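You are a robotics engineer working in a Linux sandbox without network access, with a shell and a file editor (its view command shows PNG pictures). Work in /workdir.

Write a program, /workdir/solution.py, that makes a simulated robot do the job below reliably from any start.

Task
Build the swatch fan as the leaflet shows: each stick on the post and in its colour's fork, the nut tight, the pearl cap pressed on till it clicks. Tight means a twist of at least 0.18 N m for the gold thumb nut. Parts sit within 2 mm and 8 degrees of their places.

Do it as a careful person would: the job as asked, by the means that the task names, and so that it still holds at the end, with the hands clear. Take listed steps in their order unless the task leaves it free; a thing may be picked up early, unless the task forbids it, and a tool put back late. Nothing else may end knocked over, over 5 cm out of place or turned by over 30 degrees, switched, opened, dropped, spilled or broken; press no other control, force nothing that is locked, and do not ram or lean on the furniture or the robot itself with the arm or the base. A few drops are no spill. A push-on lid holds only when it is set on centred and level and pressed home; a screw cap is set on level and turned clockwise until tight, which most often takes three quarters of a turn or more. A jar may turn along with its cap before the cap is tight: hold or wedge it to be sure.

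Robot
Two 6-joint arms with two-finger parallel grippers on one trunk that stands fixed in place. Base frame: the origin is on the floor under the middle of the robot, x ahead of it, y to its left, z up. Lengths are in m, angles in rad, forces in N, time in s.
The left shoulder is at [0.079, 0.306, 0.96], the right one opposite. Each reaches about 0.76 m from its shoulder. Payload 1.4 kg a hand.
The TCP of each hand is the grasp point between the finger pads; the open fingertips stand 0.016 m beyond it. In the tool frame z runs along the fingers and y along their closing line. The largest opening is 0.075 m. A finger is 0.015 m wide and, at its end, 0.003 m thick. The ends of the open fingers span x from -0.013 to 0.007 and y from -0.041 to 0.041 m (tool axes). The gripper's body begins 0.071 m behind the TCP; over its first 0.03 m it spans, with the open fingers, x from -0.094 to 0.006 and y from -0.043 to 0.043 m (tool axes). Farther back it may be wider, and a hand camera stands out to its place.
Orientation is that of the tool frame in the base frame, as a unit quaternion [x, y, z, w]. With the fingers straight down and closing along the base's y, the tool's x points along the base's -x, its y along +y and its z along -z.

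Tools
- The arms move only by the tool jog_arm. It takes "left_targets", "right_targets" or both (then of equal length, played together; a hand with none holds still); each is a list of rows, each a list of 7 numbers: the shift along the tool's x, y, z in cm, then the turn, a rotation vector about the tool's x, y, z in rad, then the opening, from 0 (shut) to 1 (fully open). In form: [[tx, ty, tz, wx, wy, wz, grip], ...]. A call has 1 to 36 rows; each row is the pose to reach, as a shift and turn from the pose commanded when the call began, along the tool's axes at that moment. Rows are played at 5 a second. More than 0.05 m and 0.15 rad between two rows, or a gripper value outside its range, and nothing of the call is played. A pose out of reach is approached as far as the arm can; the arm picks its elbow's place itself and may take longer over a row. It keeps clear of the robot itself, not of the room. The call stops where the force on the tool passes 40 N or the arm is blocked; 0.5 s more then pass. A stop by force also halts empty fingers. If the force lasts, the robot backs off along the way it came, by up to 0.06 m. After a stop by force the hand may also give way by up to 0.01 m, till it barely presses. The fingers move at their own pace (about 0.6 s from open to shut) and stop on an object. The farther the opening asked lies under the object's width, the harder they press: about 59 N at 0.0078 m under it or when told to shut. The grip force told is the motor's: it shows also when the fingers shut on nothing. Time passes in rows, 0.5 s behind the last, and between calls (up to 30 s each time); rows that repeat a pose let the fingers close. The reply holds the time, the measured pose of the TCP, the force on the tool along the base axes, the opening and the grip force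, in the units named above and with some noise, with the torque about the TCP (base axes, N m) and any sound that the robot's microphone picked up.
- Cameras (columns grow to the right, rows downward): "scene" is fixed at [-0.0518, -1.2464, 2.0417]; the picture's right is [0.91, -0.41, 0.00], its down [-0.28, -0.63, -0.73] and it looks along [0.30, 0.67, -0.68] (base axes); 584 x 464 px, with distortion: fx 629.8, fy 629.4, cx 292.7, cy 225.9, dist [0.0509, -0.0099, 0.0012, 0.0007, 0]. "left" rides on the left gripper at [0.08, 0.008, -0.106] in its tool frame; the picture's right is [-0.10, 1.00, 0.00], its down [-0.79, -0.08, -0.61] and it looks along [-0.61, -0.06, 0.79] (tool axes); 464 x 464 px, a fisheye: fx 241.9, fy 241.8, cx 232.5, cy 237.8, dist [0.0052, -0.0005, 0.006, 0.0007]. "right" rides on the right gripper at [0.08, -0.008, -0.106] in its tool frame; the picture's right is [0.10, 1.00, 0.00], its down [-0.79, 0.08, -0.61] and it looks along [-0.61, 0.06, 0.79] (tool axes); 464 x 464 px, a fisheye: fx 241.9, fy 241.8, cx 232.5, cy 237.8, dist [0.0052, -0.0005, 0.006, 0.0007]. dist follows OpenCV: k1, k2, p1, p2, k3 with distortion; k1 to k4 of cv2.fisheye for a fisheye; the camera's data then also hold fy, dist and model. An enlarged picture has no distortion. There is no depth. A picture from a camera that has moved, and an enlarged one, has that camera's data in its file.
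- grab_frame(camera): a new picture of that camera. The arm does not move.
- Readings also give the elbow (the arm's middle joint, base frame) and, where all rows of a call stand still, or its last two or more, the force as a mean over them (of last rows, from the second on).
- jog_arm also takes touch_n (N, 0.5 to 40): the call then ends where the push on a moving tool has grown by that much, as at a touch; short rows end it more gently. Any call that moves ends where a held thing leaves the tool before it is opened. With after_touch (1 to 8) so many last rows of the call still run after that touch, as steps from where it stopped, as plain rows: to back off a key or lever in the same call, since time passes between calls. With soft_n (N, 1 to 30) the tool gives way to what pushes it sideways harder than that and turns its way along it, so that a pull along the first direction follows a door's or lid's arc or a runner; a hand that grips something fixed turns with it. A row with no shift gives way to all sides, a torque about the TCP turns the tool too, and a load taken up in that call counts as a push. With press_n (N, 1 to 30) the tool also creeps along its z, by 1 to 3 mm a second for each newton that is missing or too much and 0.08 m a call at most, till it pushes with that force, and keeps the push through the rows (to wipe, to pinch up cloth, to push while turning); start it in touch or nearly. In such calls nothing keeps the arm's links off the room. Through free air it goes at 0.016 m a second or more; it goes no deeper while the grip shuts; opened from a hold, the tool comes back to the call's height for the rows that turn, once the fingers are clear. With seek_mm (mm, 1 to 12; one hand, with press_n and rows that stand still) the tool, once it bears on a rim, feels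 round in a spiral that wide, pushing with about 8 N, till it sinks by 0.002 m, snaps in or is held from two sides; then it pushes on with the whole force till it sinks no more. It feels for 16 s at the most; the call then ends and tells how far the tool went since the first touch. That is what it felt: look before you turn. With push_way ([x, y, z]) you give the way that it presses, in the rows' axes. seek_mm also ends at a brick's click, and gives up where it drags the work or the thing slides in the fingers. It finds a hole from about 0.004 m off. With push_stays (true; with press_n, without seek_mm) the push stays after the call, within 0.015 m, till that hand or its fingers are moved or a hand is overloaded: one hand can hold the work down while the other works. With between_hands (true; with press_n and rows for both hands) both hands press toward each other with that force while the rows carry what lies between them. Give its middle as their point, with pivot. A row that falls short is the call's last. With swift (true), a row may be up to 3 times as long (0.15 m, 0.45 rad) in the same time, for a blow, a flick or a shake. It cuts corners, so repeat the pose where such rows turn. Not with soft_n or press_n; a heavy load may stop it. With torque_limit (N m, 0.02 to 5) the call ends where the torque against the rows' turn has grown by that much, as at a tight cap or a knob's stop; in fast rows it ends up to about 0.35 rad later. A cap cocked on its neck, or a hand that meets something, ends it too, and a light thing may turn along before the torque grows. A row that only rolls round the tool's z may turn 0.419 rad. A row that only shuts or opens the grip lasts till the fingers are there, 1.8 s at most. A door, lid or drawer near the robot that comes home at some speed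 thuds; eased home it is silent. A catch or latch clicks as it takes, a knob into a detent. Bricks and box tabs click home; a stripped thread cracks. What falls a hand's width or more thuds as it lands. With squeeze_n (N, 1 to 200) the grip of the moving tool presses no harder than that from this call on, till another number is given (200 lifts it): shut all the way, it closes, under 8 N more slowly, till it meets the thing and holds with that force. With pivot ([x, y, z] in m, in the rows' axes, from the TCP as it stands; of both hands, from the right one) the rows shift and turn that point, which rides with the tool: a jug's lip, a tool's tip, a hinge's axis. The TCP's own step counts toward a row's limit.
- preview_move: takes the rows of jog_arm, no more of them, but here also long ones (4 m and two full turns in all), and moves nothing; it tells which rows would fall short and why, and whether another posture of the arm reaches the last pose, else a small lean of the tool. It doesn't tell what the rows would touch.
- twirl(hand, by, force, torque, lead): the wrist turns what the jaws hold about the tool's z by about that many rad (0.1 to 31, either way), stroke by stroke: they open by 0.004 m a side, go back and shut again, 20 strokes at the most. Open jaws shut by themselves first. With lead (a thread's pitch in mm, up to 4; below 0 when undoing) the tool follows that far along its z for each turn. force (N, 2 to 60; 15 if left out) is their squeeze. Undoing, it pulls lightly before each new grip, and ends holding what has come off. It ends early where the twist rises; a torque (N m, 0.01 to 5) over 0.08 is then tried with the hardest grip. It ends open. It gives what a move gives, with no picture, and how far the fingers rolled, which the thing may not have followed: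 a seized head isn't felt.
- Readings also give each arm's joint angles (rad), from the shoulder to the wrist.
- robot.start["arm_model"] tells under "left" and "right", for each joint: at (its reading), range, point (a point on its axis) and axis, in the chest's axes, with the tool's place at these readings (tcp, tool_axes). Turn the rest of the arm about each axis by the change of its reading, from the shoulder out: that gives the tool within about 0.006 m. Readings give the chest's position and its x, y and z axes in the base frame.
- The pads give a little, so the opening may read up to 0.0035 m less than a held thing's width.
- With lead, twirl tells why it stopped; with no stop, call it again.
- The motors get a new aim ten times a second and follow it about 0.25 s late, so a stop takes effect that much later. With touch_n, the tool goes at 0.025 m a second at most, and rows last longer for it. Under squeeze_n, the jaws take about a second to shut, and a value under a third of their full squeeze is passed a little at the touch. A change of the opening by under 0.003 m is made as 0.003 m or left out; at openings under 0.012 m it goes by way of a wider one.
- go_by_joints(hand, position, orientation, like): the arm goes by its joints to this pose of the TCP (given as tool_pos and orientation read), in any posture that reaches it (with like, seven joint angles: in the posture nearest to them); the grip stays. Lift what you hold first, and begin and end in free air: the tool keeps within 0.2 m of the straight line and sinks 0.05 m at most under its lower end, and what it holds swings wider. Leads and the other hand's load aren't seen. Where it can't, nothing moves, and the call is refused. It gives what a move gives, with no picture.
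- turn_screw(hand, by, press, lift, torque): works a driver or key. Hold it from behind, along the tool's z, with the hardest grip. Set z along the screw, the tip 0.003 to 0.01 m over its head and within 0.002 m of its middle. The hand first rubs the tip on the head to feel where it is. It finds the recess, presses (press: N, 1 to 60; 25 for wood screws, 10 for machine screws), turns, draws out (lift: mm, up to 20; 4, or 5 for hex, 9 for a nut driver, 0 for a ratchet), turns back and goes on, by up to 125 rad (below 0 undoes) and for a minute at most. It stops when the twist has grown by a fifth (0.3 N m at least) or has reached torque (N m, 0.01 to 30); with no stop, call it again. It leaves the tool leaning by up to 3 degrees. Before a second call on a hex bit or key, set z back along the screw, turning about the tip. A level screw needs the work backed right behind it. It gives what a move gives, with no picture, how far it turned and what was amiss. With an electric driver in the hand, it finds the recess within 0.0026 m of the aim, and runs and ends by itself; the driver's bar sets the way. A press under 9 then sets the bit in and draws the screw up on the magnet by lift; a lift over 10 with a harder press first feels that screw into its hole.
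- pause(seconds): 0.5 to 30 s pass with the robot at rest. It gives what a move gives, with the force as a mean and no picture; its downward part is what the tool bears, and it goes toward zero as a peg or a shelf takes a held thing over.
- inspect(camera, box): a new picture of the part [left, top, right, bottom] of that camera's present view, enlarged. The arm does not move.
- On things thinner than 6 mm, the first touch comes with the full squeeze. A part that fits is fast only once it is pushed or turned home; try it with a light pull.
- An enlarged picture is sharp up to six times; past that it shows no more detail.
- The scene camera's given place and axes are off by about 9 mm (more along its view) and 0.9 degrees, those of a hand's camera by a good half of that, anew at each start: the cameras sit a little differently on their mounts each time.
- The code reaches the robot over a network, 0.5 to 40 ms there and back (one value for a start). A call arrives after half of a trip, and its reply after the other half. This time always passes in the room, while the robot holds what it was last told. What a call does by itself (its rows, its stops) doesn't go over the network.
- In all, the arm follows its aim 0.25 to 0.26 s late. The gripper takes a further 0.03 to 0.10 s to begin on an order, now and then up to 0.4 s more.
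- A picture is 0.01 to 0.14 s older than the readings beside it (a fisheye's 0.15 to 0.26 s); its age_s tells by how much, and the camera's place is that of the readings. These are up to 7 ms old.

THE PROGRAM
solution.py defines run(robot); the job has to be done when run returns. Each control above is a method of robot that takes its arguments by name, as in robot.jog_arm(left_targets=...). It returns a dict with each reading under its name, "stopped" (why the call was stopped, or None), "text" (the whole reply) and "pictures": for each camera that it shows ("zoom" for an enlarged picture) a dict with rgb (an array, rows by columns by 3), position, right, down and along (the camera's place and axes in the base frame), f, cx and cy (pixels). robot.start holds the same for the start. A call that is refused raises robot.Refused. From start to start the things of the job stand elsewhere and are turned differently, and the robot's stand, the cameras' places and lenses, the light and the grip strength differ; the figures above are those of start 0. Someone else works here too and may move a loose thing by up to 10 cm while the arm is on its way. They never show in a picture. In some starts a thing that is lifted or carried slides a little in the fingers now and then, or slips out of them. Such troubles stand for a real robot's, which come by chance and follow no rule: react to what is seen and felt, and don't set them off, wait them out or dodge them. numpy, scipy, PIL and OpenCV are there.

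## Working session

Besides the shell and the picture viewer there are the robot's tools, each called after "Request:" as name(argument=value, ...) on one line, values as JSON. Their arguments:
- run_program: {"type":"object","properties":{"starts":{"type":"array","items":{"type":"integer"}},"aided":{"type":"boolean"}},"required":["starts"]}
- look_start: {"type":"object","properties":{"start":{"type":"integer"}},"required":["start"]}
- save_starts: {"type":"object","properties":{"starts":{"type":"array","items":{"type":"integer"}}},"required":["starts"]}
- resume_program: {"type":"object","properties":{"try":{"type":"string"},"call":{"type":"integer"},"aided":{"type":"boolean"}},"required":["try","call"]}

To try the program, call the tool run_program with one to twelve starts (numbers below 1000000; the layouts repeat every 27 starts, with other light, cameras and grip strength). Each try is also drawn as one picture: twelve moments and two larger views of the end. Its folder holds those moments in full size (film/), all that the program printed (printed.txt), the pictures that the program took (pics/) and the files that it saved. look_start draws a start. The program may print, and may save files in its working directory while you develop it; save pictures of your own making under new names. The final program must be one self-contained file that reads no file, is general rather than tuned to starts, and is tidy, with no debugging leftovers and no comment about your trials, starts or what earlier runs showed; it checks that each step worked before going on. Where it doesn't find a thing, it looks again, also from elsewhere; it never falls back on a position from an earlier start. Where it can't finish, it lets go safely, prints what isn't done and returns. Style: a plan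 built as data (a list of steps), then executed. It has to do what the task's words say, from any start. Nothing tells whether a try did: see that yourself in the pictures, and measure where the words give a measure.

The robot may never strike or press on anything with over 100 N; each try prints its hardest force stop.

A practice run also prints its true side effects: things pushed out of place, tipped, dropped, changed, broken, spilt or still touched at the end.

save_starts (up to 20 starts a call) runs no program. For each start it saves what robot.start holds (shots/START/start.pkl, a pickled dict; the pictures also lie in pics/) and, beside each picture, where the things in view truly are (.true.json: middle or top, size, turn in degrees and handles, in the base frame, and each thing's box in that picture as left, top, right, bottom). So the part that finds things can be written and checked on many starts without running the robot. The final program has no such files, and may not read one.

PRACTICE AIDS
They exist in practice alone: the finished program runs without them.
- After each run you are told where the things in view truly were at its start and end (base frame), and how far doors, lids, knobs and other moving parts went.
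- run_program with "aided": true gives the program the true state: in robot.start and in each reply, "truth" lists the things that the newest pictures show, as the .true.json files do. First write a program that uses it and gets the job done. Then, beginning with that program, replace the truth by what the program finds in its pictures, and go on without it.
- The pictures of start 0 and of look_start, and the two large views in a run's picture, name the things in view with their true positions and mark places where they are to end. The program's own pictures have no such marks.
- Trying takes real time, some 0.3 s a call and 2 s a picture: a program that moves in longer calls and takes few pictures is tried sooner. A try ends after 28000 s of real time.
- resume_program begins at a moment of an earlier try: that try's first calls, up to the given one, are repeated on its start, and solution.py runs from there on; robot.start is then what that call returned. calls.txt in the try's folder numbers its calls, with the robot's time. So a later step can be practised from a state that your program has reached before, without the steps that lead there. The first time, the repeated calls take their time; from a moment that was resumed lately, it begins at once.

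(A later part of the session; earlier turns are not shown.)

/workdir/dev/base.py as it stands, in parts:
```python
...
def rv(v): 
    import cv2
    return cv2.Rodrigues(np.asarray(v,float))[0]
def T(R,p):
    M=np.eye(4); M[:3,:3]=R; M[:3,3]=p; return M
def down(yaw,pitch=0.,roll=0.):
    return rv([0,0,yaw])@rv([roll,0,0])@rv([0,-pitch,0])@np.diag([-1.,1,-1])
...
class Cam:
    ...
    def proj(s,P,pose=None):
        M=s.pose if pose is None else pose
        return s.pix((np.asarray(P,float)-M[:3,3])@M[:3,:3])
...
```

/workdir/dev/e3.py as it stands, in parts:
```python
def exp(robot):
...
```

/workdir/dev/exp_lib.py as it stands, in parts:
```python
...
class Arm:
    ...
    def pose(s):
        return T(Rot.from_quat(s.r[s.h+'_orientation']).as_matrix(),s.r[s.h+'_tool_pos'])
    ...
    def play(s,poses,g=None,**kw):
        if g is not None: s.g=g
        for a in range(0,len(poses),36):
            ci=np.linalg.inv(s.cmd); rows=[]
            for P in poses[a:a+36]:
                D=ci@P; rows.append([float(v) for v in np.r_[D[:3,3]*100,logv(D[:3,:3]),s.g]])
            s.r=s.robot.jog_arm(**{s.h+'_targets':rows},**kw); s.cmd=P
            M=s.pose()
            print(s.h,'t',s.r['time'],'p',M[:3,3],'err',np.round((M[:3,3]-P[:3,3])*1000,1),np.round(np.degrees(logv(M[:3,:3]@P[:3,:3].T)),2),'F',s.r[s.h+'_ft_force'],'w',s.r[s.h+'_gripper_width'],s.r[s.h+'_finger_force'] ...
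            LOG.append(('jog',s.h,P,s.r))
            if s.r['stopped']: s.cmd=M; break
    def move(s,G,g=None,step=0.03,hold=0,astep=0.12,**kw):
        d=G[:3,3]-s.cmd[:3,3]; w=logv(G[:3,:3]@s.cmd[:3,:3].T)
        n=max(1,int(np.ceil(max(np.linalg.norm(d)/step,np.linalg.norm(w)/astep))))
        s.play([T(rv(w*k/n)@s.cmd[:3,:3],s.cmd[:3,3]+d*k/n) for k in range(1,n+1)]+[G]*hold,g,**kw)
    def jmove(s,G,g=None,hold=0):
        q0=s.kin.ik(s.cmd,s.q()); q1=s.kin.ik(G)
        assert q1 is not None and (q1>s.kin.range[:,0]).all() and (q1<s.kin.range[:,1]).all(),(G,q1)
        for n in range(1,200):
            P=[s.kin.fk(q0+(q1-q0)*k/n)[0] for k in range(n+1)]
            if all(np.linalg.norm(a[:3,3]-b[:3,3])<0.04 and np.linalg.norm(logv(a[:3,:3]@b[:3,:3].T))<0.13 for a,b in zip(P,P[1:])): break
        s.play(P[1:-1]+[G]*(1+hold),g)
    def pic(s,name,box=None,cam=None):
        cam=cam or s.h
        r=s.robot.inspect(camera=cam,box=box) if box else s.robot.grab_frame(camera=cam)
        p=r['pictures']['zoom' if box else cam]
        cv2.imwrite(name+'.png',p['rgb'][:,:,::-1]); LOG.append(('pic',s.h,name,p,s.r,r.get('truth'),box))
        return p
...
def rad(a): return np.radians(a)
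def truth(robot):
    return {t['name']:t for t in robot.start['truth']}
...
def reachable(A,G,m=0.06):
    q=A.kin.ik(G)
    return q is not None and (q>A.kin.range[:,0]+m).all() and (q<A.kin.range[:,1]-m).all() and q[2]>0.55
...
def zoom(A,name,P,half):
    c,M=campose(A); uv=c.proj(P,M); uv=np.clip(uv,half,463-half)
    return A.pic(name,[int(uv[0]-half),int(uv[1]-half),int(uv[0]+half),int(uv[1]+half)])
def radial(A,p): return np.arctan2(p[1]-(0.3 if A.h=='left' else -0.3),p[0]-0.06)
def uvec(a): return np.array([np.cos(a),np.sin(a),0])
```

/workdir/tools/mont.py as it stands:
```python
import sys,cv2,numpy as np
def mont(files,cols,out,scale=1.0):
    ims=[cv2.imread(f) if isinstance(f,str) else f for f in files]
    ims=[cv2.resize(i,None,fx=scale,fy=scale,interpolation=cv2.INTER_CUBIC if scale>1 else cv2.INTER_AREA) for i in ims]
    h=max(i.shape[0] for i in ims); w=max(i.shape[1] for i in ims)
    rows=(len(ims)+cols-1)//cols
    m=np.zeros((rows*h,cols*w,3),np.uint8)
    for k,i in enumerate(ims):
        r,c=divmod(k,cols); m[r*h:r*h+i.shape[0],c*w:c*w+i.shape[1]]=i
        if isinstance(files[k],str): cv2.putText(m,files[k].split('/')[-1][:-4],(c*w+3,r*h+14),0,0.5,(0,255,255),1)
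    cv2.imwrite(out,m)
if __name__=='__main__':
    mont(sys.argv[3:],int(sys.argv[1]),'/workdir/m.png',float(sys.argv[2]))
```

```bash
ls -la --time-style=full-iso /workdir/runs/*/printed.txt
```

```text
-rw-r--r-- 1 agent agent   673 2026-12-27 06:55:17.411275205 +0000 /workdir/runs/003_start1/printed.txt
-rw-r--r-- 1 agent agent  2397 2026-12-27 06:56:38.359271570 +0000 /workdir/runs/005_start1/printed.txt
-rw-r--r-- 1 agent agent 12923 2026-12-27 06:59:04.723264997 +0000 /workdir/runs/006_start1/printed.txt
-rw-r--r-- 1 agent agent  6825 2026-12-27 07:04:19.743301215 +0000 /workdir/runs/007_start1/printed.txt
-rw-r--r-- 1 agent agent  2360 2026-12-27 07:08:00.025970906 +0000 /workdir/runs/008_start10/printed.txt
-rw-r--r-- 1 agent agent  2354 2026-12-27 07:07:56.760493862 +0000 /workdir/runs/008_start19/printed.txt
-rw-r--r-- 1 agent agent  2350 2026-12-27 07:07:59.711240971 +0000 /workdir/runs/008_start3/printed.txt
-rw-r--r-- 1 agent agent  2336 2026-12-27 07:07:56.603241111 +0000 /workdir/runs/008_start5/printed.txt
```

```bash
cd /workdir; python3 tools/mont.py 4 1 runs/008_start{3,5,10,19}/sL.png runs/008_start{3,5,10,19}/sR.png runs/008_start{3,5,10,19}/sR1.png; cp m.png m1.png; python3 tools/mont.py 6 0.7 $(for s in 3 5 10 19; do echo runs/008_start$s/{h0,h1,n0,n1,c0,c1}.png; done)
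```

```text
(no output)
```

View /workdir/m1.png

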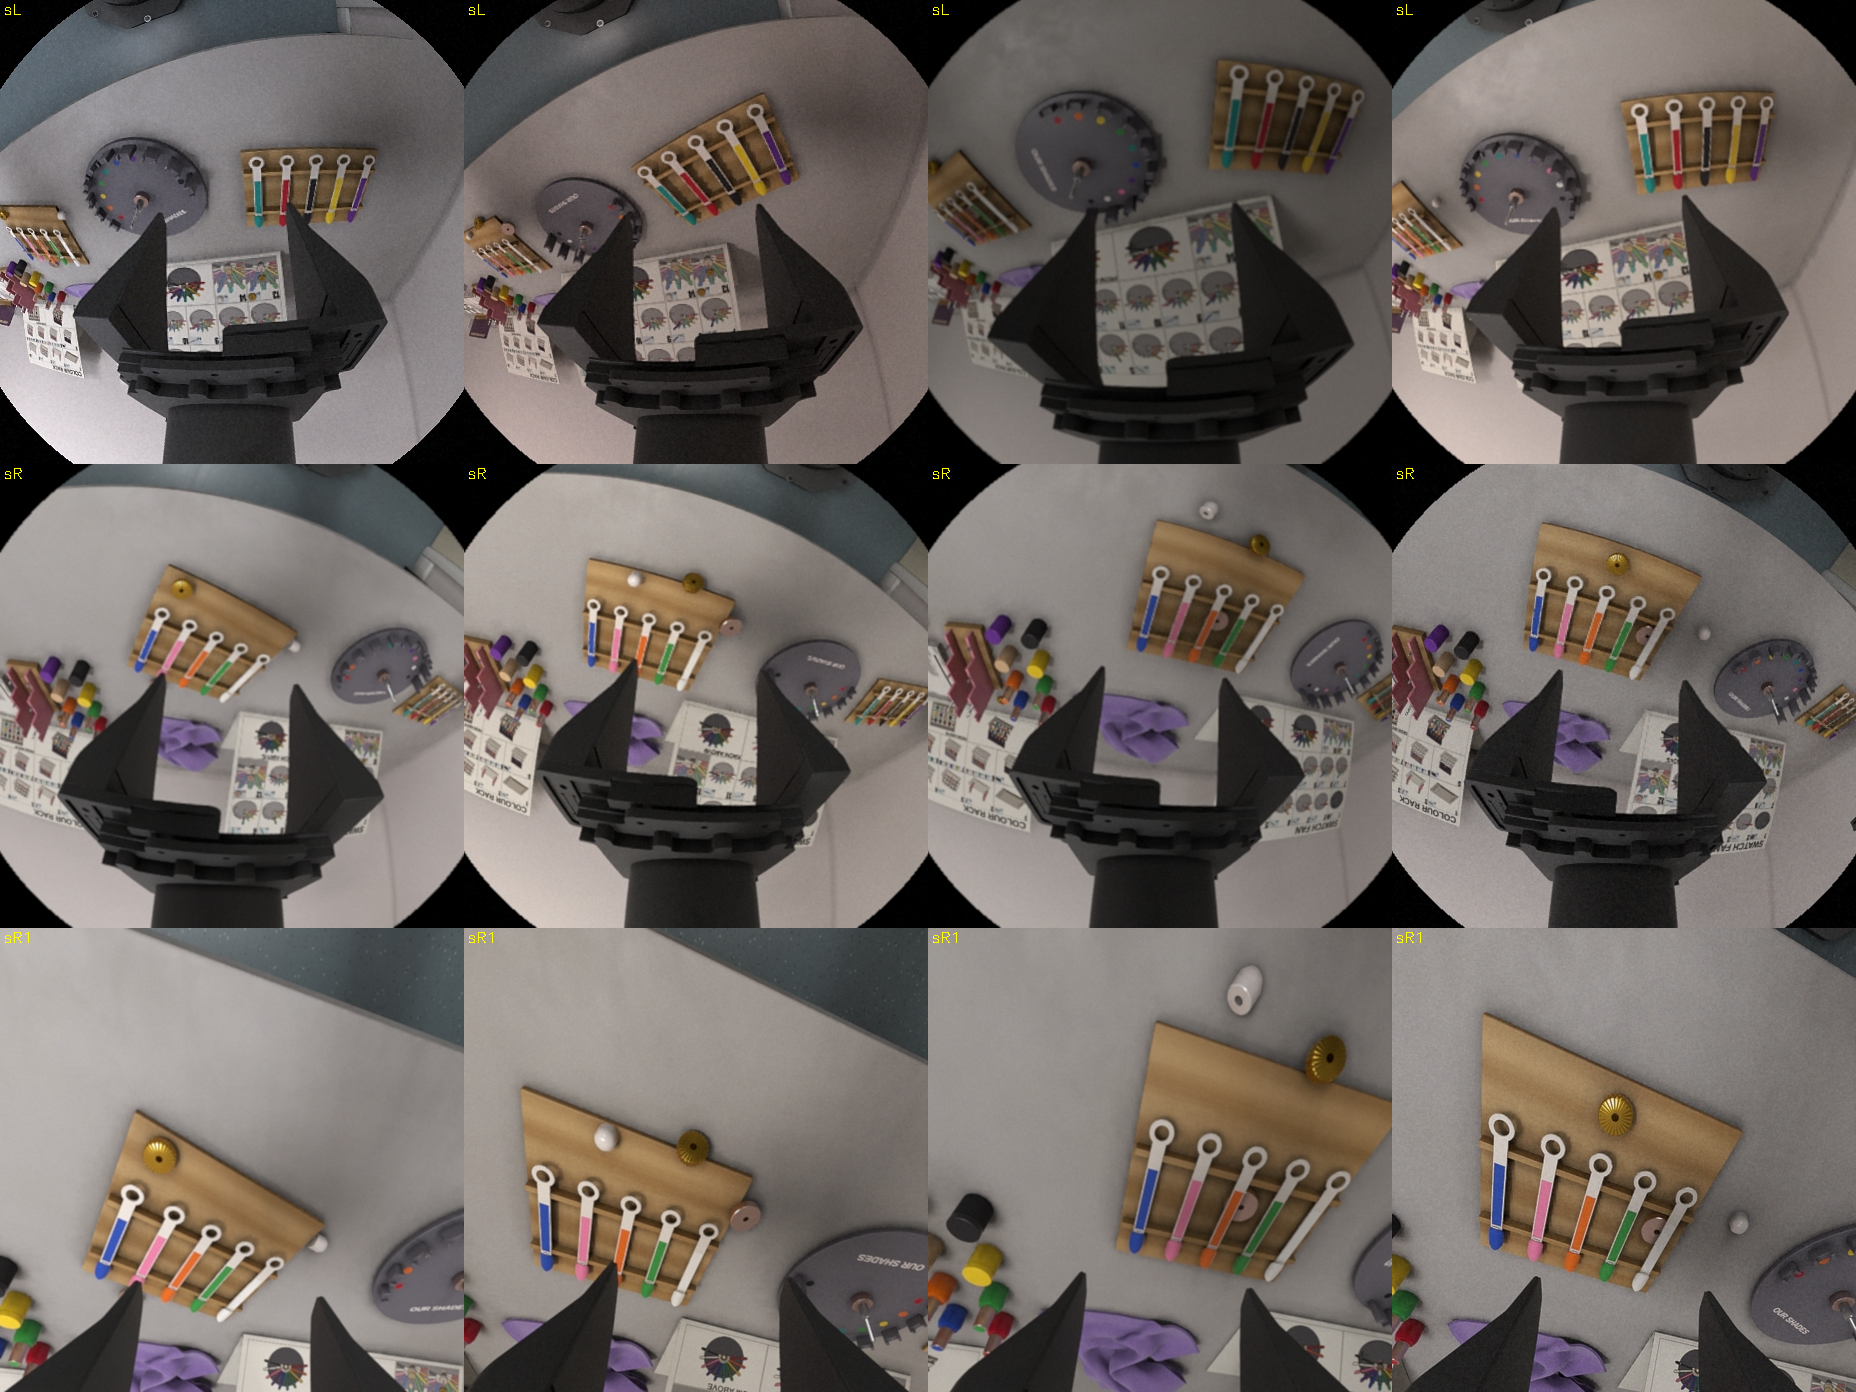

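View /workdir/m.png

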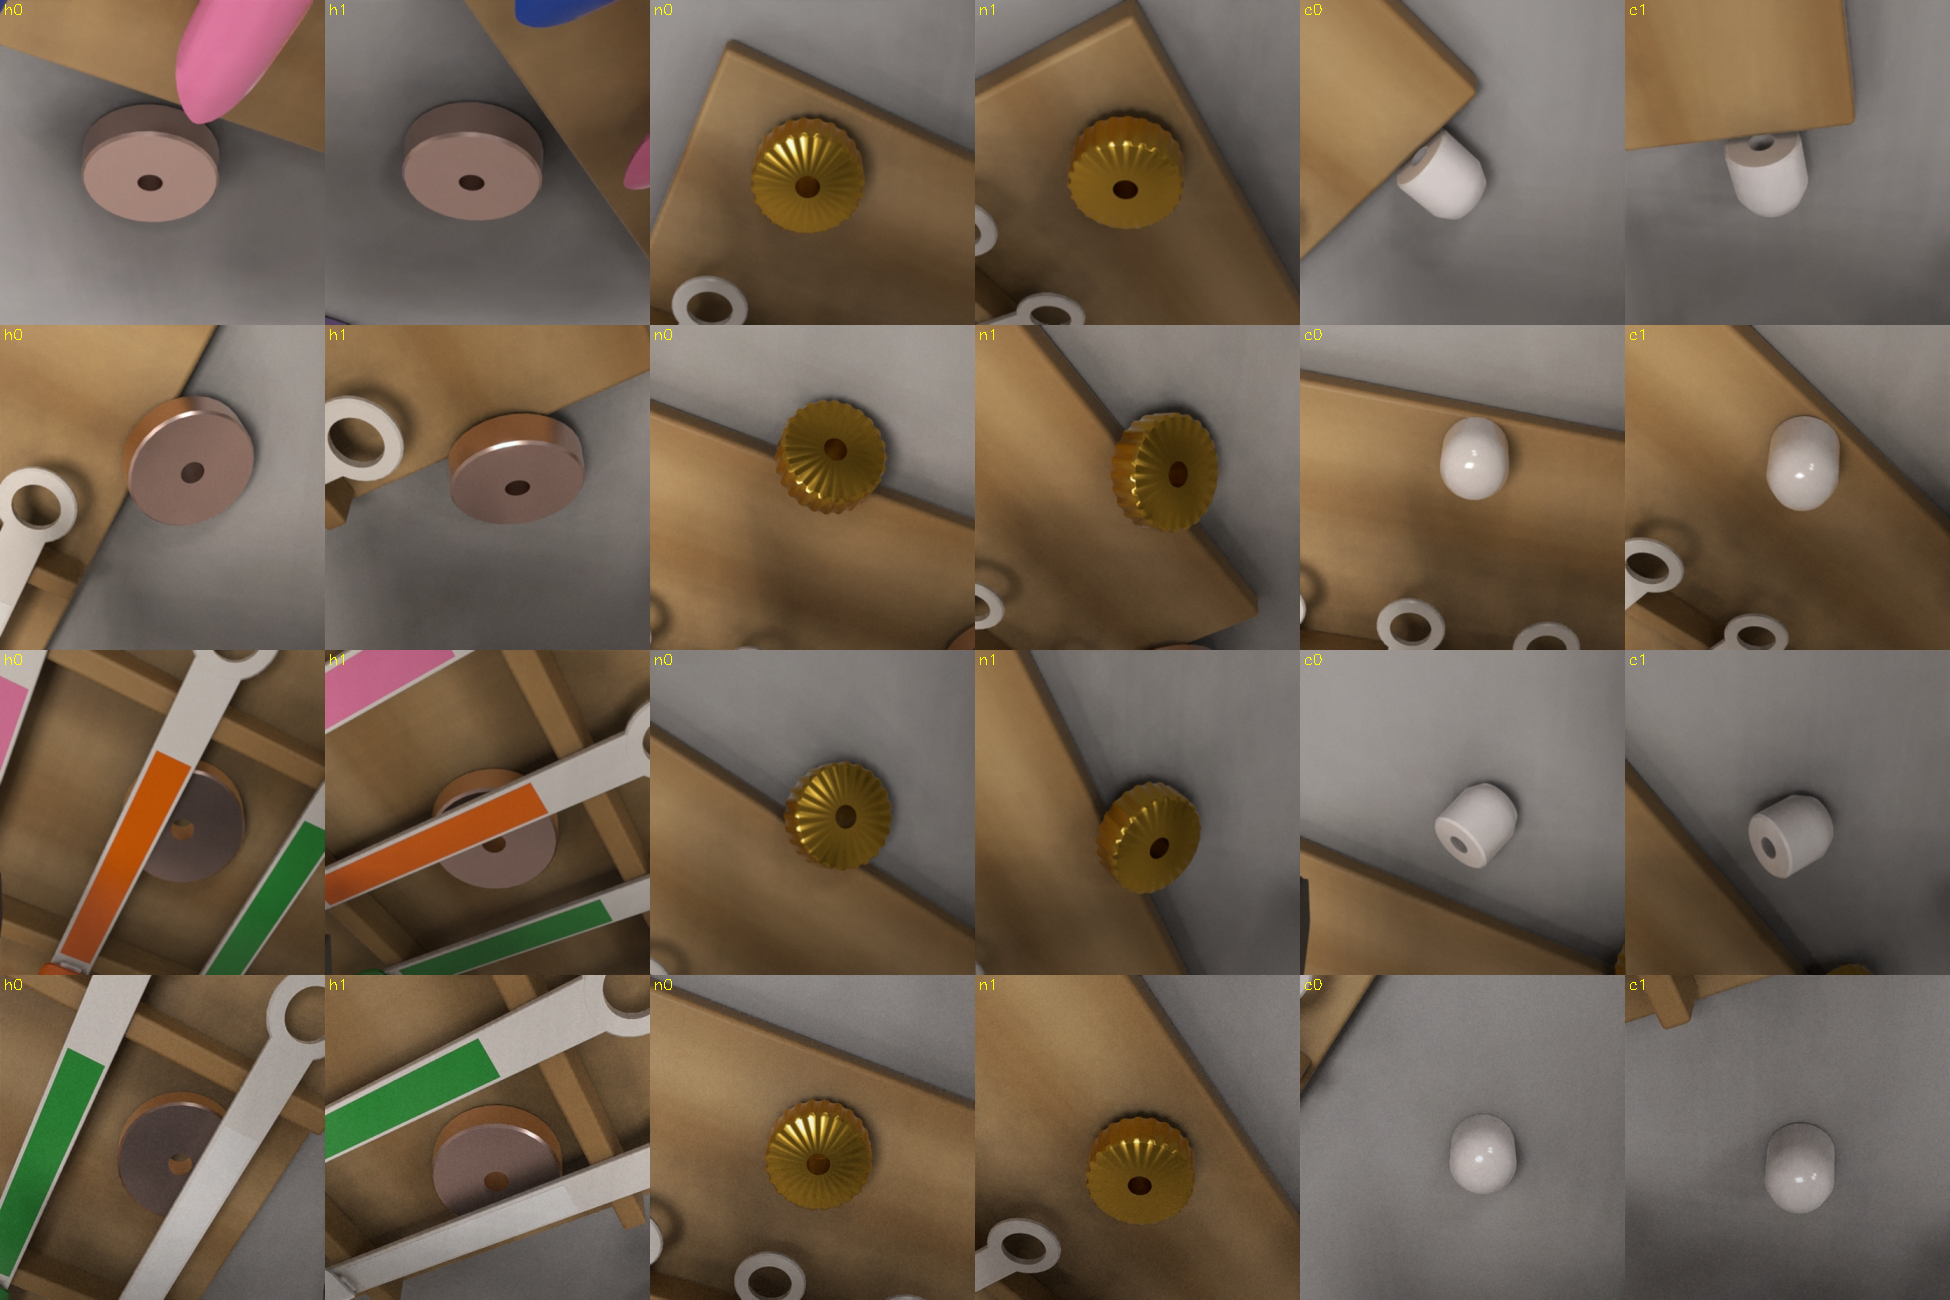

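```bash
cd /workdir; python3 tools/mont.py 4 1 runs/008_start{3,5,10,19}/tz.png runs/008_start{3,5,10,19}/t1.png runs/008_start{3,5}/k0.png runs/008_start{3,5}/k1.png
```

```text
(no output)
```

View /workdir/m.png

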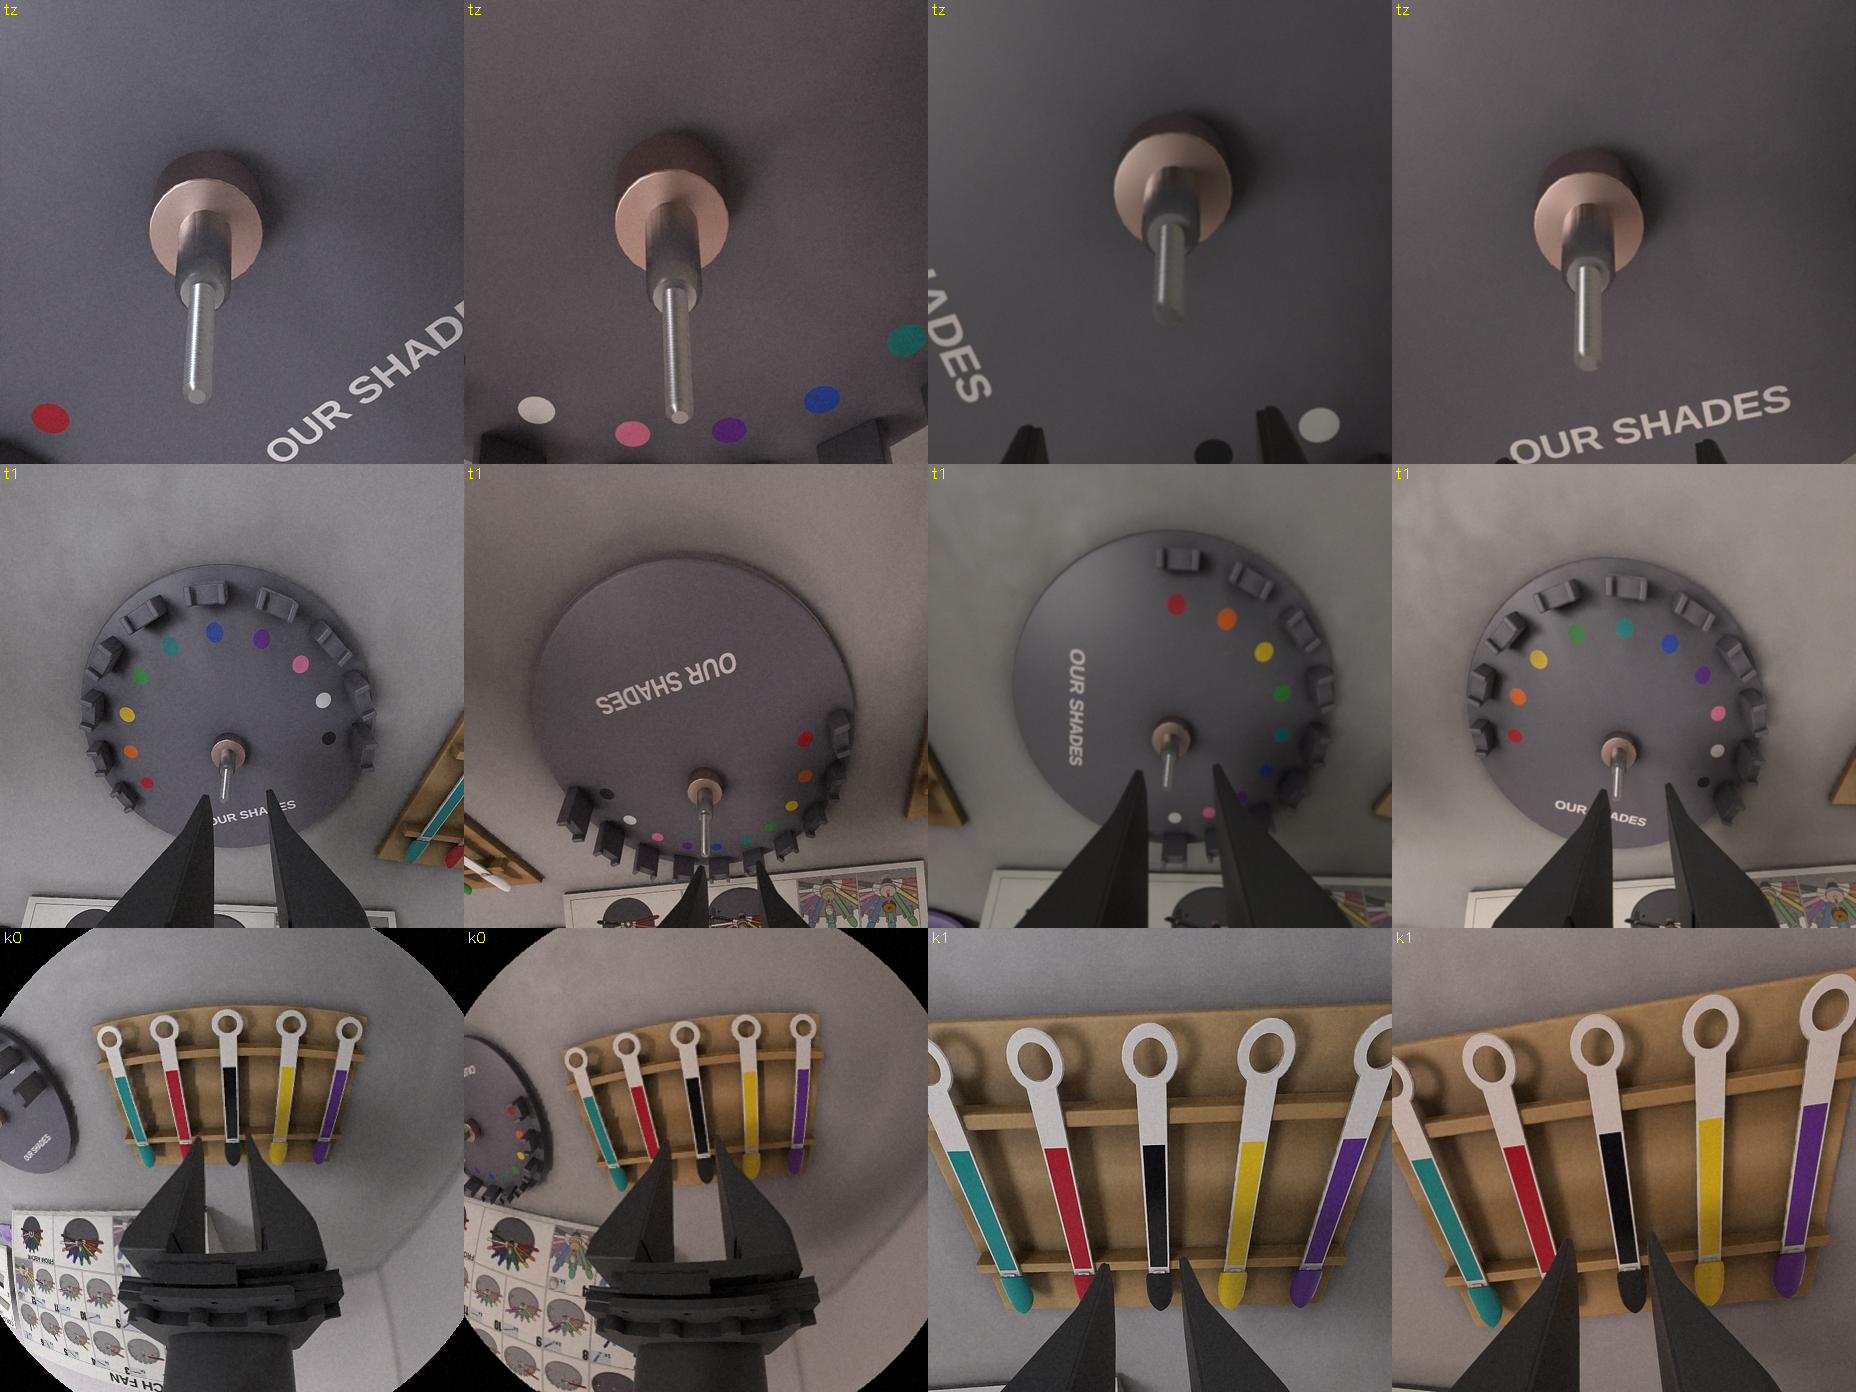

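```bash
cd /workdir; cat > /tmp/t.py <<'EOF'
import sys,pickle; sys.path.insert(0,'/workdir/dev')
from base import *
from scipy.optimize import least_squares
np.set_printoptions(precision=2,suppress=True,linewidth=200)
COL=dict(red=(170,30,40),orange=(215,95,30),yellow=(215,180,40),green=(50,135,60),teal=(30,130,125),blue=(35,65,160),purple=(100,45,135),pink=(215,110,155),white=(215,212,205),black=(25,25,28))
ang=np.radians(189-22*np.arange(10))
def dots(rd): return np.stack([rd*np.cos(ang),rd*np.sin(ang),np.full(10,0.008)],-1)
out=[];res=[]
for s in (3,5,10,19):
  L=pickle.load(open(f'runs/008_start{s}/log.pkl','rb'))
  for e in L:
    if e[0]=='pic' and e[2] in('t0','t1','t2'):
        c=Cam(e[3]); t=[x for x in e[5] if x['name']=='swatch fan stand'][0]
        S=T(rv([0,0,np.radians(t['yaw'])]),[t['centre'][0],t['centre'][1],0.74])
        M=np.linalg.inv(S)@c.pose
        # coarse: template search of dot colours in top view
        top=c.top(-.15,.15,-.15,.15,0.008,0.001,M).astype(np.float32)
        ch=top/(top.sum(2,keepdims=True)+10)
        best=None
        maps=[cv2.GaussianBlur(np.exp(-((ch-np.array(COL[k])/sum(COL[k]))**2).sum(2)/0.08**2).astype(np.float32),(0,0),3) for k in list(COL)[:8]]
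        for a in np.radians(np.arange(-10,10.1,1)):
            acc=0
            for m,b in zip(maps,ang):
                dx,dy=72*np.cos(a+b),-72*np.sin(a+b)
                acc=acc+cv2.warpAffine(m,np.float32([[1,0,-dx],[0,1,-dy]]),m.shape[::-1])
            i=np.unravel_index(acc.argmax(),acc.shape)
            if best is None or acc[i]>best[0]: best=(acc[i],a,(i[1]-150)*.001,(150-i[0])*.001)
        M=np.linalg.inv(T(rv([0,0,best[1]]),[best[2],best[3],0]))@M
        for it in range(4):
            P=[];U=[]
            for k,d in enumerate(dots(0.072)):
                p=c.top(d[0]-.011,d[0]+.011,d[1]-.011,d[1]+.011,0.008,0.0002,M).astype(np.float32)
                bg=np.median(p.reshape(-1,3),0); col=np.array(list(COL.values())[k],float)
                w=(p-bg)@(col-np.array([85,80,88]))
                m=(w>0.5*np.percentile(w,93)).astype(np.uint8)
                n,lab,st,ce=cv2.connectedComponentsWithStats(m); j=1+st[1:,4].argmax()
                A=st[j,4]*0.04
                if 60<A<100 and abs(st[j,2]-st[j,3])<(10 if it<2 else 3):
                    P.append(d); U.append(c.proj([d[0]-.011+ce[j,0]*.0002,d[1]+.011-ce[j,1]*.0002,0.008],M))
            P=np.array(P);U=np.array(U)
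            f=lambda x:(c.proj(P,T(rv(x[3:])@M[:3,:3],M[:3,3]+x[:3]))-U).ravel()
            r=least_squares(f,np.zeros(6),loss='soft_l1',f_scale=0.3); M=T(rv(r.x[3:])@M[:3,:3],M[:3,3]+r.x[:3])
        W=S@M
        print(s,e[2],len(P),'rms',np.sqrt((r.fun**2).mean()).round(2),'dp',(W[:3,3]-c.pose[:3,3])*1000,'dr',np.degrees(Rot.from_matrix(W[:3,:3]@c.pose[:3,:3].T).as_rotvec()))
        res.append((s,e[2],M))
        out.append(c.top(-.12,.12,-.12,.12,0.008,0.0003,M))
pickle.dump(res,open('/tmp/poses.pkl','wb'))
cv2.imwrite('m.png',np.hstack([out[0],out[4]])[:,:,::-1])
EOF
python3 /tmp/t.py
```

```text
3 t0 10 rms 0.12 dp [ 3.71  3.82 -1.39] dr [-0.36  2.09  2.73]
3 t1 10 rms 0.08 dp [ 4.47  3.54 -0.36] dr [0.03 1.56 2.83]
3 t2 9 rms 0.2 dp [ 3.91  5.3  -1.76] dr [0.16 1.89 3.17]
5 t0 10 rms 0.05 dp [ 5.12  2.26 -5.55] dr [ 1.08  0.62 -0.77]
5 t1 10 rms 0.07 dp [ 5.6   7.75 -5.95] dr [ 0.99  0.92 -0.93]
5 t2 10 rms 0.07 dp [ 5.76 -0.72 -5.32] dr [ 0.95  0.14 -0.96]
10 t0 10 rms 0.16 dp [ 10.41  -0.32 -19.  ] dr [-1.43 -0.12 -2.29]
10 t1 8 rms 0.1 dp [  8.21   5.18 -18.84] dr [-1.47 -0.55 -2.35]
10 t2 10 rms 0.09 dp [  9.8   -4.16 -20.9 ] dr [-1.72  0.35 -1.79]
19 t0 10 rms 0.07 dp [ 9.33  0.83 -2.32] dr [1.71 1.29 0.26]
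19 t1 10 rms 0.09 dp [ 9.09  2.26 -2.22] dr [2.07 1.53 0.11]
19 t2 9 rms 0.1 dp [ 8.91 -0.29 -1.17] dr [1.74 1.26 0.39]
```

View /workdir/m.png

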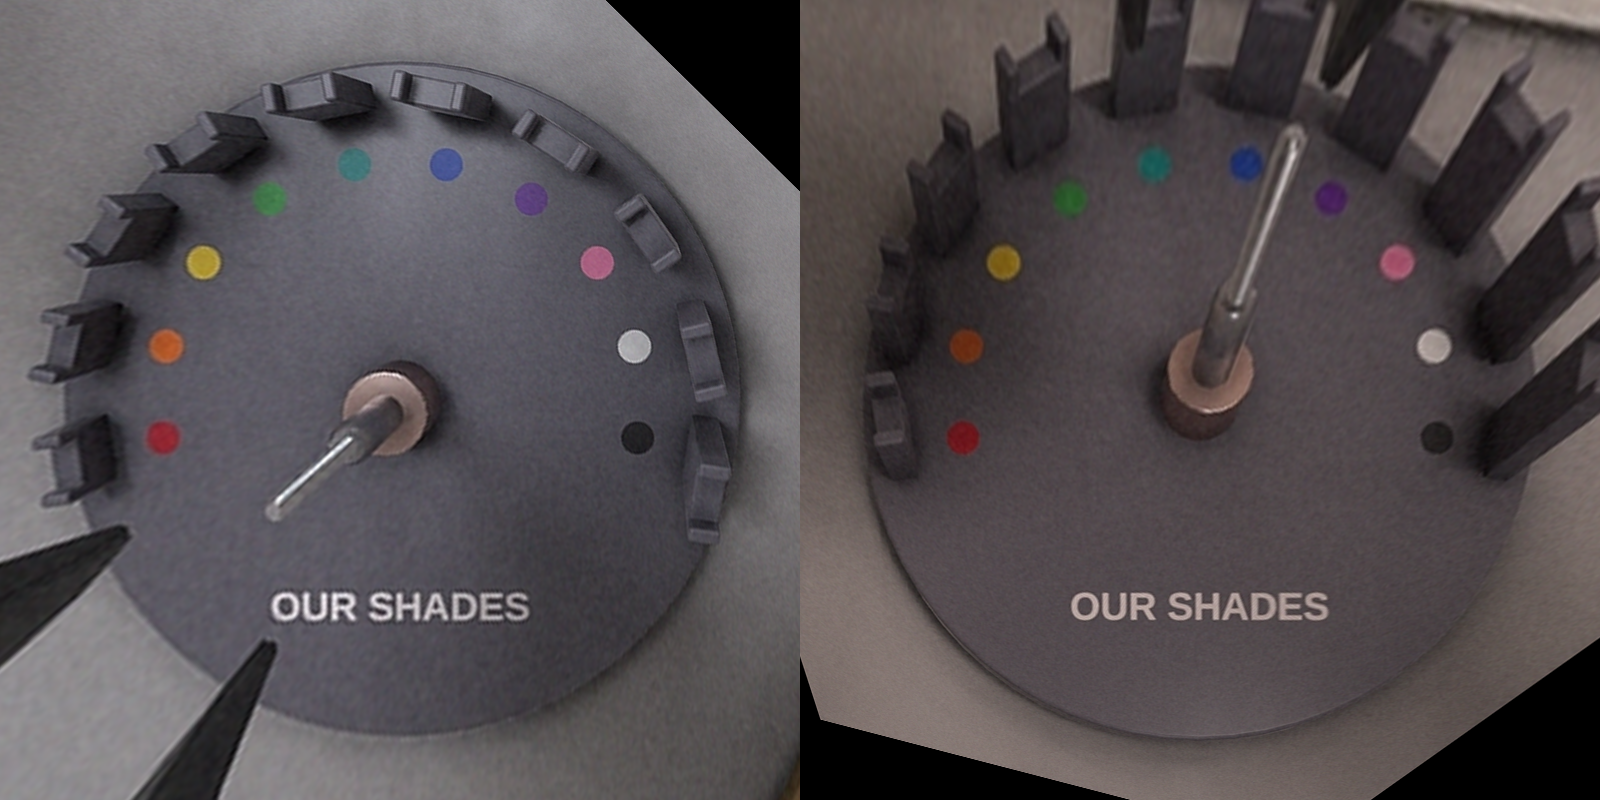

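```bash
cd /workdir; cat > /tmp/t.py <<'EOF'
import sys,pickle; sys.path.insert(0,'/workdir/dev')
from base import *
res={(s,n):M for s,n,M in pickle.load(open('/tmp/poses.pkl','rb'))}
def plane(c,M,o,u,v,ur,vr,res=0.0001,grid=5,gain=1.6):
    U,V=np.meshgrid(np.arange(*ur,res),np.arange(vr[1],vr[0],-res))
    uv=c.proj(np.array(o)+U[...,None]*u+V[...,None]*v,M).astype(np.float32)
    im=cv2.remap(c.rgb,uv[...,0],uv[...,1],cv2.INTER_CUBIC); im=np.clip(im*gain,0,255).astype(np.uint8)
    for k in range(int(np.ceil(vr[0]*1000)),int(vr[1]*1000)):
        y=int(round((vr[1]-k/1000)/res)); cv2.line(im,(0,y),(14 if k%grid==0 else 6,y),(255,255,0))
        if k%grid==0: cv2.putText(im,str(k),(16,y+4),0,0.4,(255,255,0)); im[y,::12]=(0,255,255)
    for k in range(int(np.ceil(ur[0]*1000)),int(ur[1]*1000)):
        x=int(round((k/1000-ur[0])/res)); cv2.line(im,(x,0),(x,14 if k%grid==0 else 6),(255,255,0))
        if k%grid==0: cv2.putText(im,str(k),(x-5,26),0,0.4,(255,255,0)); im[::12,x]=(0,255,255)
    return im
if __name__=='__main__':
  out=[]
  for s in (3,5):
    L=pickle.load(open(f'runs/008_start{s}/log.pkl','rb'))
    P={e[2]:Cam(e[3]) for e in L if e[0]=='pic'}
    M=res[s,'t0']; u=np.cross([0,0,1],M[:3,3]); u/=np.linalg.norm(u)
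    print(M[:3,3])
    out.append(plane(P['tz'],M,[0,0,0],u,np.array([0,0,1.]),(-.016,.016),(0,.09)))
  for k in (3,6,8,9):
    a=np.radians(189-22*k); n=np.array([np.cos(a),np.sin(a),0])
    out.append(plane(P['t0'],M,n*0.089,np.cross(n,[0,0,1]),np.array([0,0,1.]),(-.016,.016),(0,.09),gain=2.5))
  cv2.imwrite('m.png',np.hstack(out)[:,:,::-1])
EOF
cp /tmp/t.py tools/plane.py; python3 /tmp/t.py
```

```text
[0.07708156 0.06662737 0.20591207]Traceback (most recent call last):
  File "/tmp/t.py", line 22, in <module>
    out.append(plane(P['tz'],M,[0,0,0],u,np.array([0,0,1.]),(-.016,.016),(0,.09)))
               ~~~~~^^^^^^^^^^^^^^^^^^^^^^^^^^^^^^^^^^^^^^^^^^^^^^^^^^^^^^^^^^^^^
  File "/tmp/t.py", line 10, in plane
    if k%grid==0: cv2.putText(im,str(k),(16,y+4),0,0.4,(255,255,0)); im[y,::12]=(0,255,255)
                                                                     ~~^^^^^^^^
IndexError: index 900 is out of bounds for axis 0 with size 900
```

View /workdir/m.png

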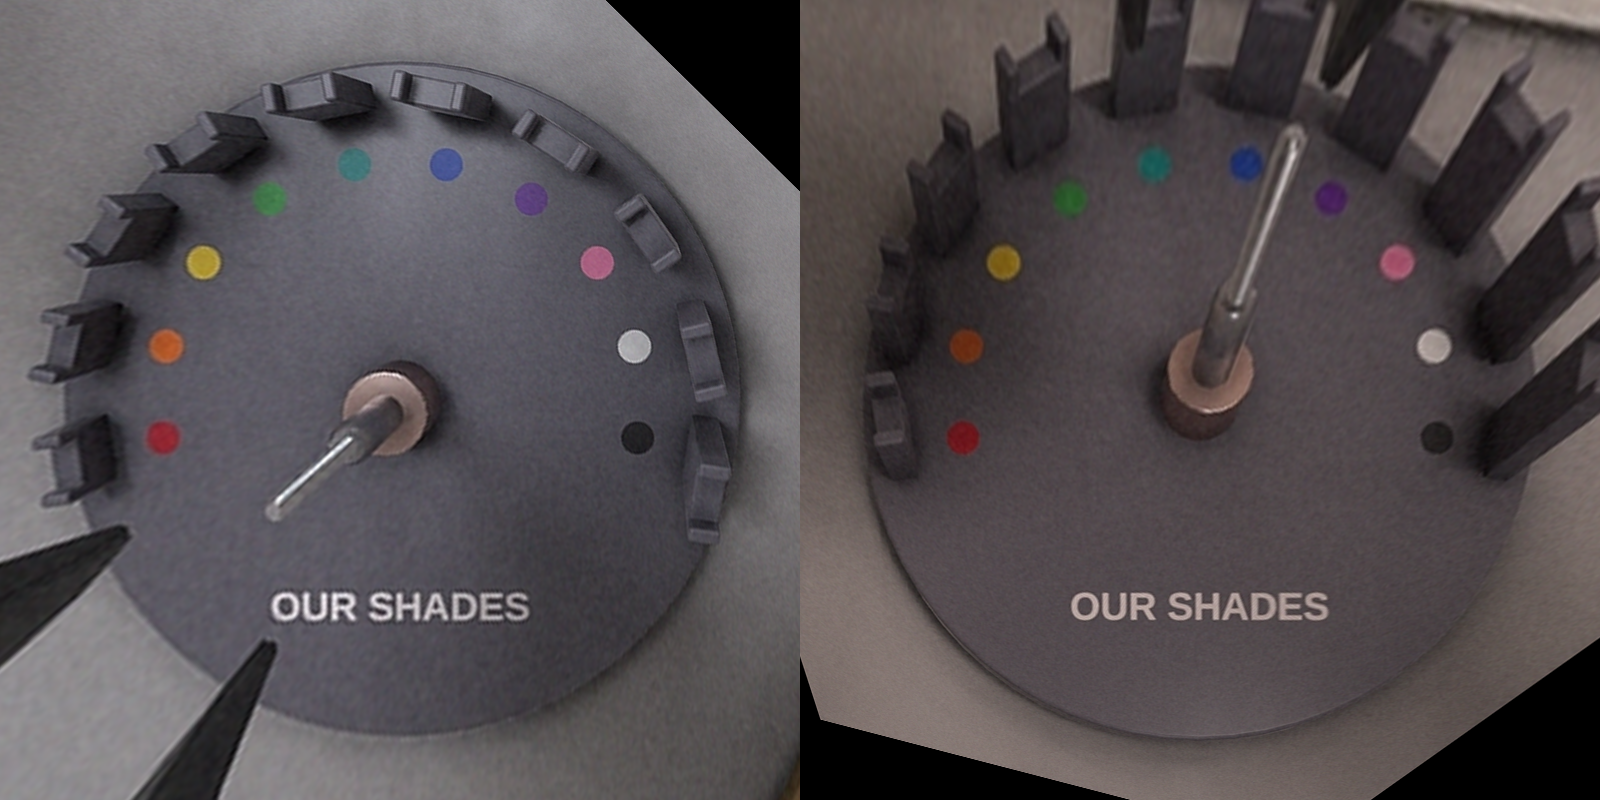

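```bash
cd /workdir; sed -i 's/im\[y,::12\]/im[min(y,len(im)-1),::12]/; s/im\[::12,x\]/im[::12,min(x,im.shape[1]-1)]/' tools/plane.py; python3 tools/plane.py
```

```text
[0.07708156 0.06662737 0.20591207]
[-0.07929456 -0.08218821  0.18824713]
```

View /workdir/m.png

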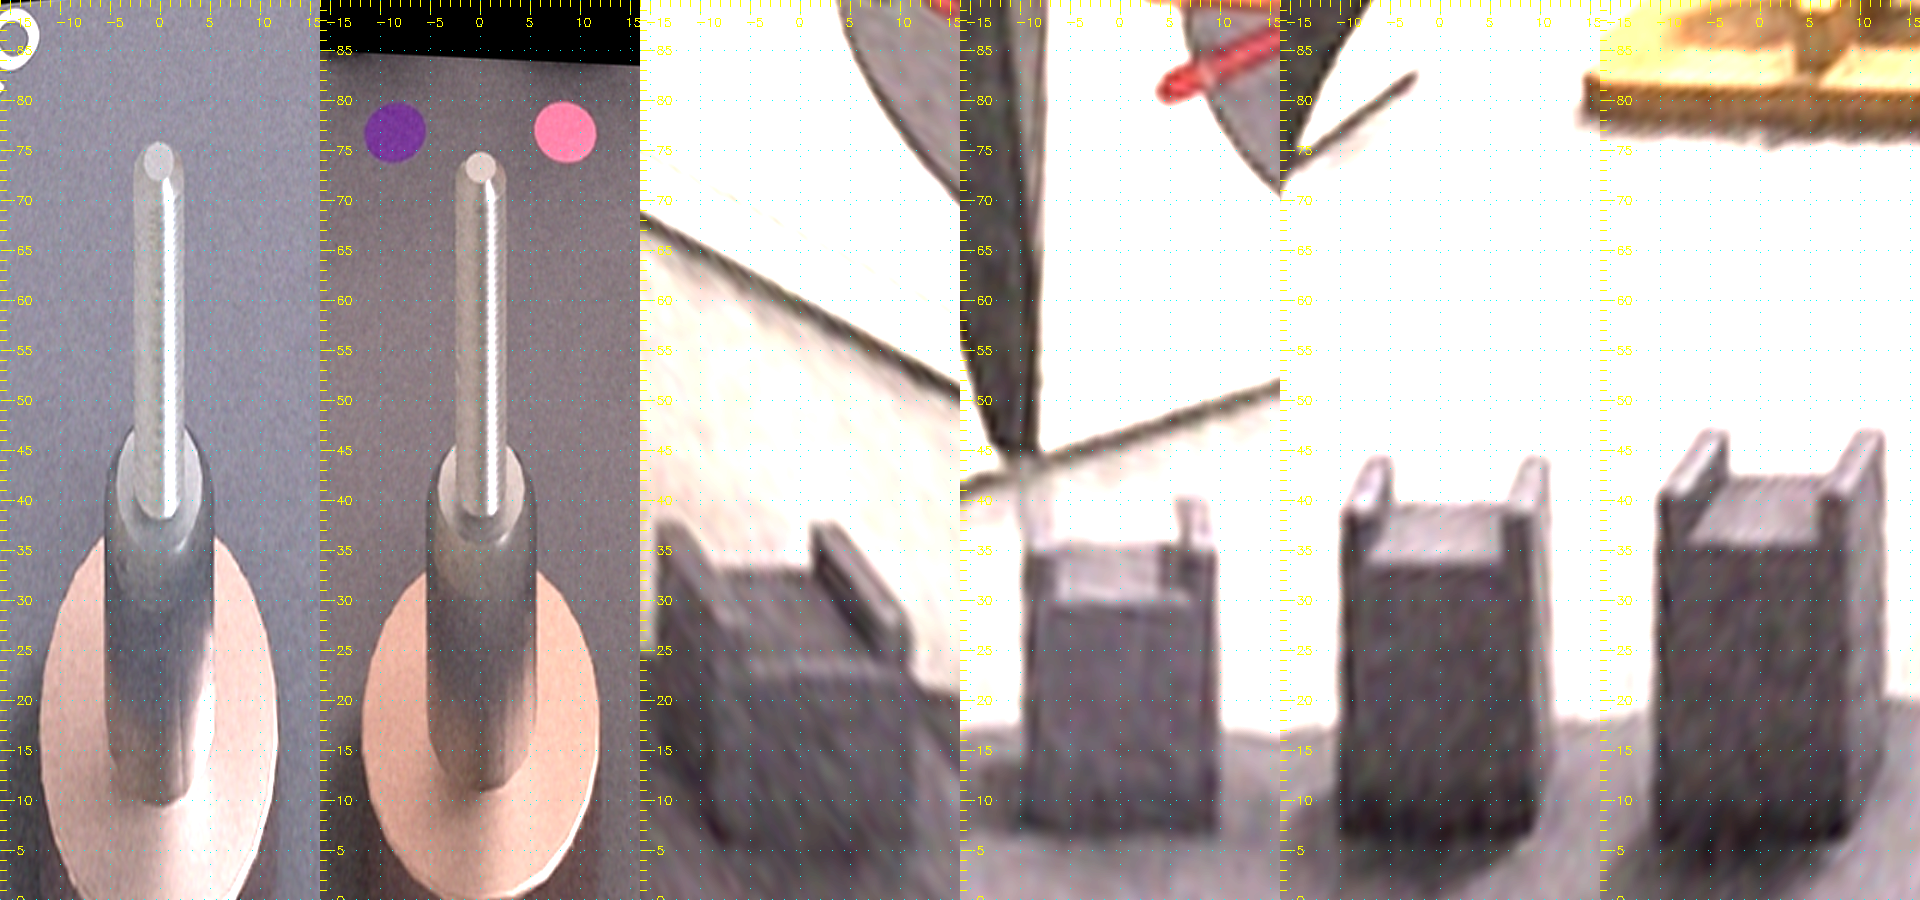

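```bash
cd /workdir; python3 - <<'EOF'
s=open('dev/exp_lib.py').read()
s=s.replace("LOG=[]","LOG=[]\nOUT=open('out.txt','w')\ndef print(*a):\n    OUT.write(' '.join(str(x) for x in a)+'\\n'); OUT.flush()\n")
s=s.replace("if not l.startswith(('left_','right_','chest','time:'))","if not l.startswith(('left_','right_','chest','time:')) and 'joints allow' not in l")
open('dev/exp_lib.py','w').write(s)
EOF
cat > dev/e4.py <<'EOF'
def exp(robot):
    R=Arm(robot,'right'); L=Arm(robot,'left')
    park={'left':T(down(rad(10)),[0.36,0.38,0.93]),'right':T(down(rad(-10)),[0.36,-0.38,0.93])}
    L.jmove(park['left'],hold=1); R.jmove(park['right'],hold=1)
    tr=truth(robot); c=np.array(tr['swatch fan stand']['centre']); c[2]=0.75
    rng=np.random.default_rng(1)
    for A in (R,L):
        h=A.h[0]; a=radial(A,c); n=0
        A.pic(h+'_open',[110,130,350,370])
        A.move(A.cmd,g=0.2,hold=1); A.pic(h+'_w15',[180,160,280,260])
        for da in (-100,-60,-20,20,60,100,40,-40,0):
            for pit,z,off in ((0,0.85,0.03),(15,0.88,0.0)):
                G=T(down(a+rad(da),rad(pit)),c+off*uvec(a+rad(da))+[0,0,z-0.75])
                if not reachable(A,G): continue
                A.jmove(G,hold=2); A.pic(f'{h}p{n:02d}'); n+=1
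        ty=rad(tr['swatch fan stand']['yaw']-90); zoom(A,h+'_text',c+0.06*uvec(ty),70)
        G=T(down(a*0.3),c+0.05*uvec(a*.3)+[0,0,0.125])
        if not reachable(A,G): G=T(down(a*0.3,rad(10)),G[:3,3])
        A.jmove(G,hold=2); A.pic(f'{h}f00')
        for k in range(1,16):
            G=G.copy(); G[2,3]-=0.0025; G[:2,3]+=rng.normal(size=2)*0.001
            A.move(G,step=0.0007 if k<8 else 0.01,hold=2); A.pic(f'{h}f{k:02d}')
        A.jmove(park[A.h],hold=1)
EOF
cat dev/base.py dev/exp_lib.py dev/e4.py > solution.py
```

```text
(no output)
```

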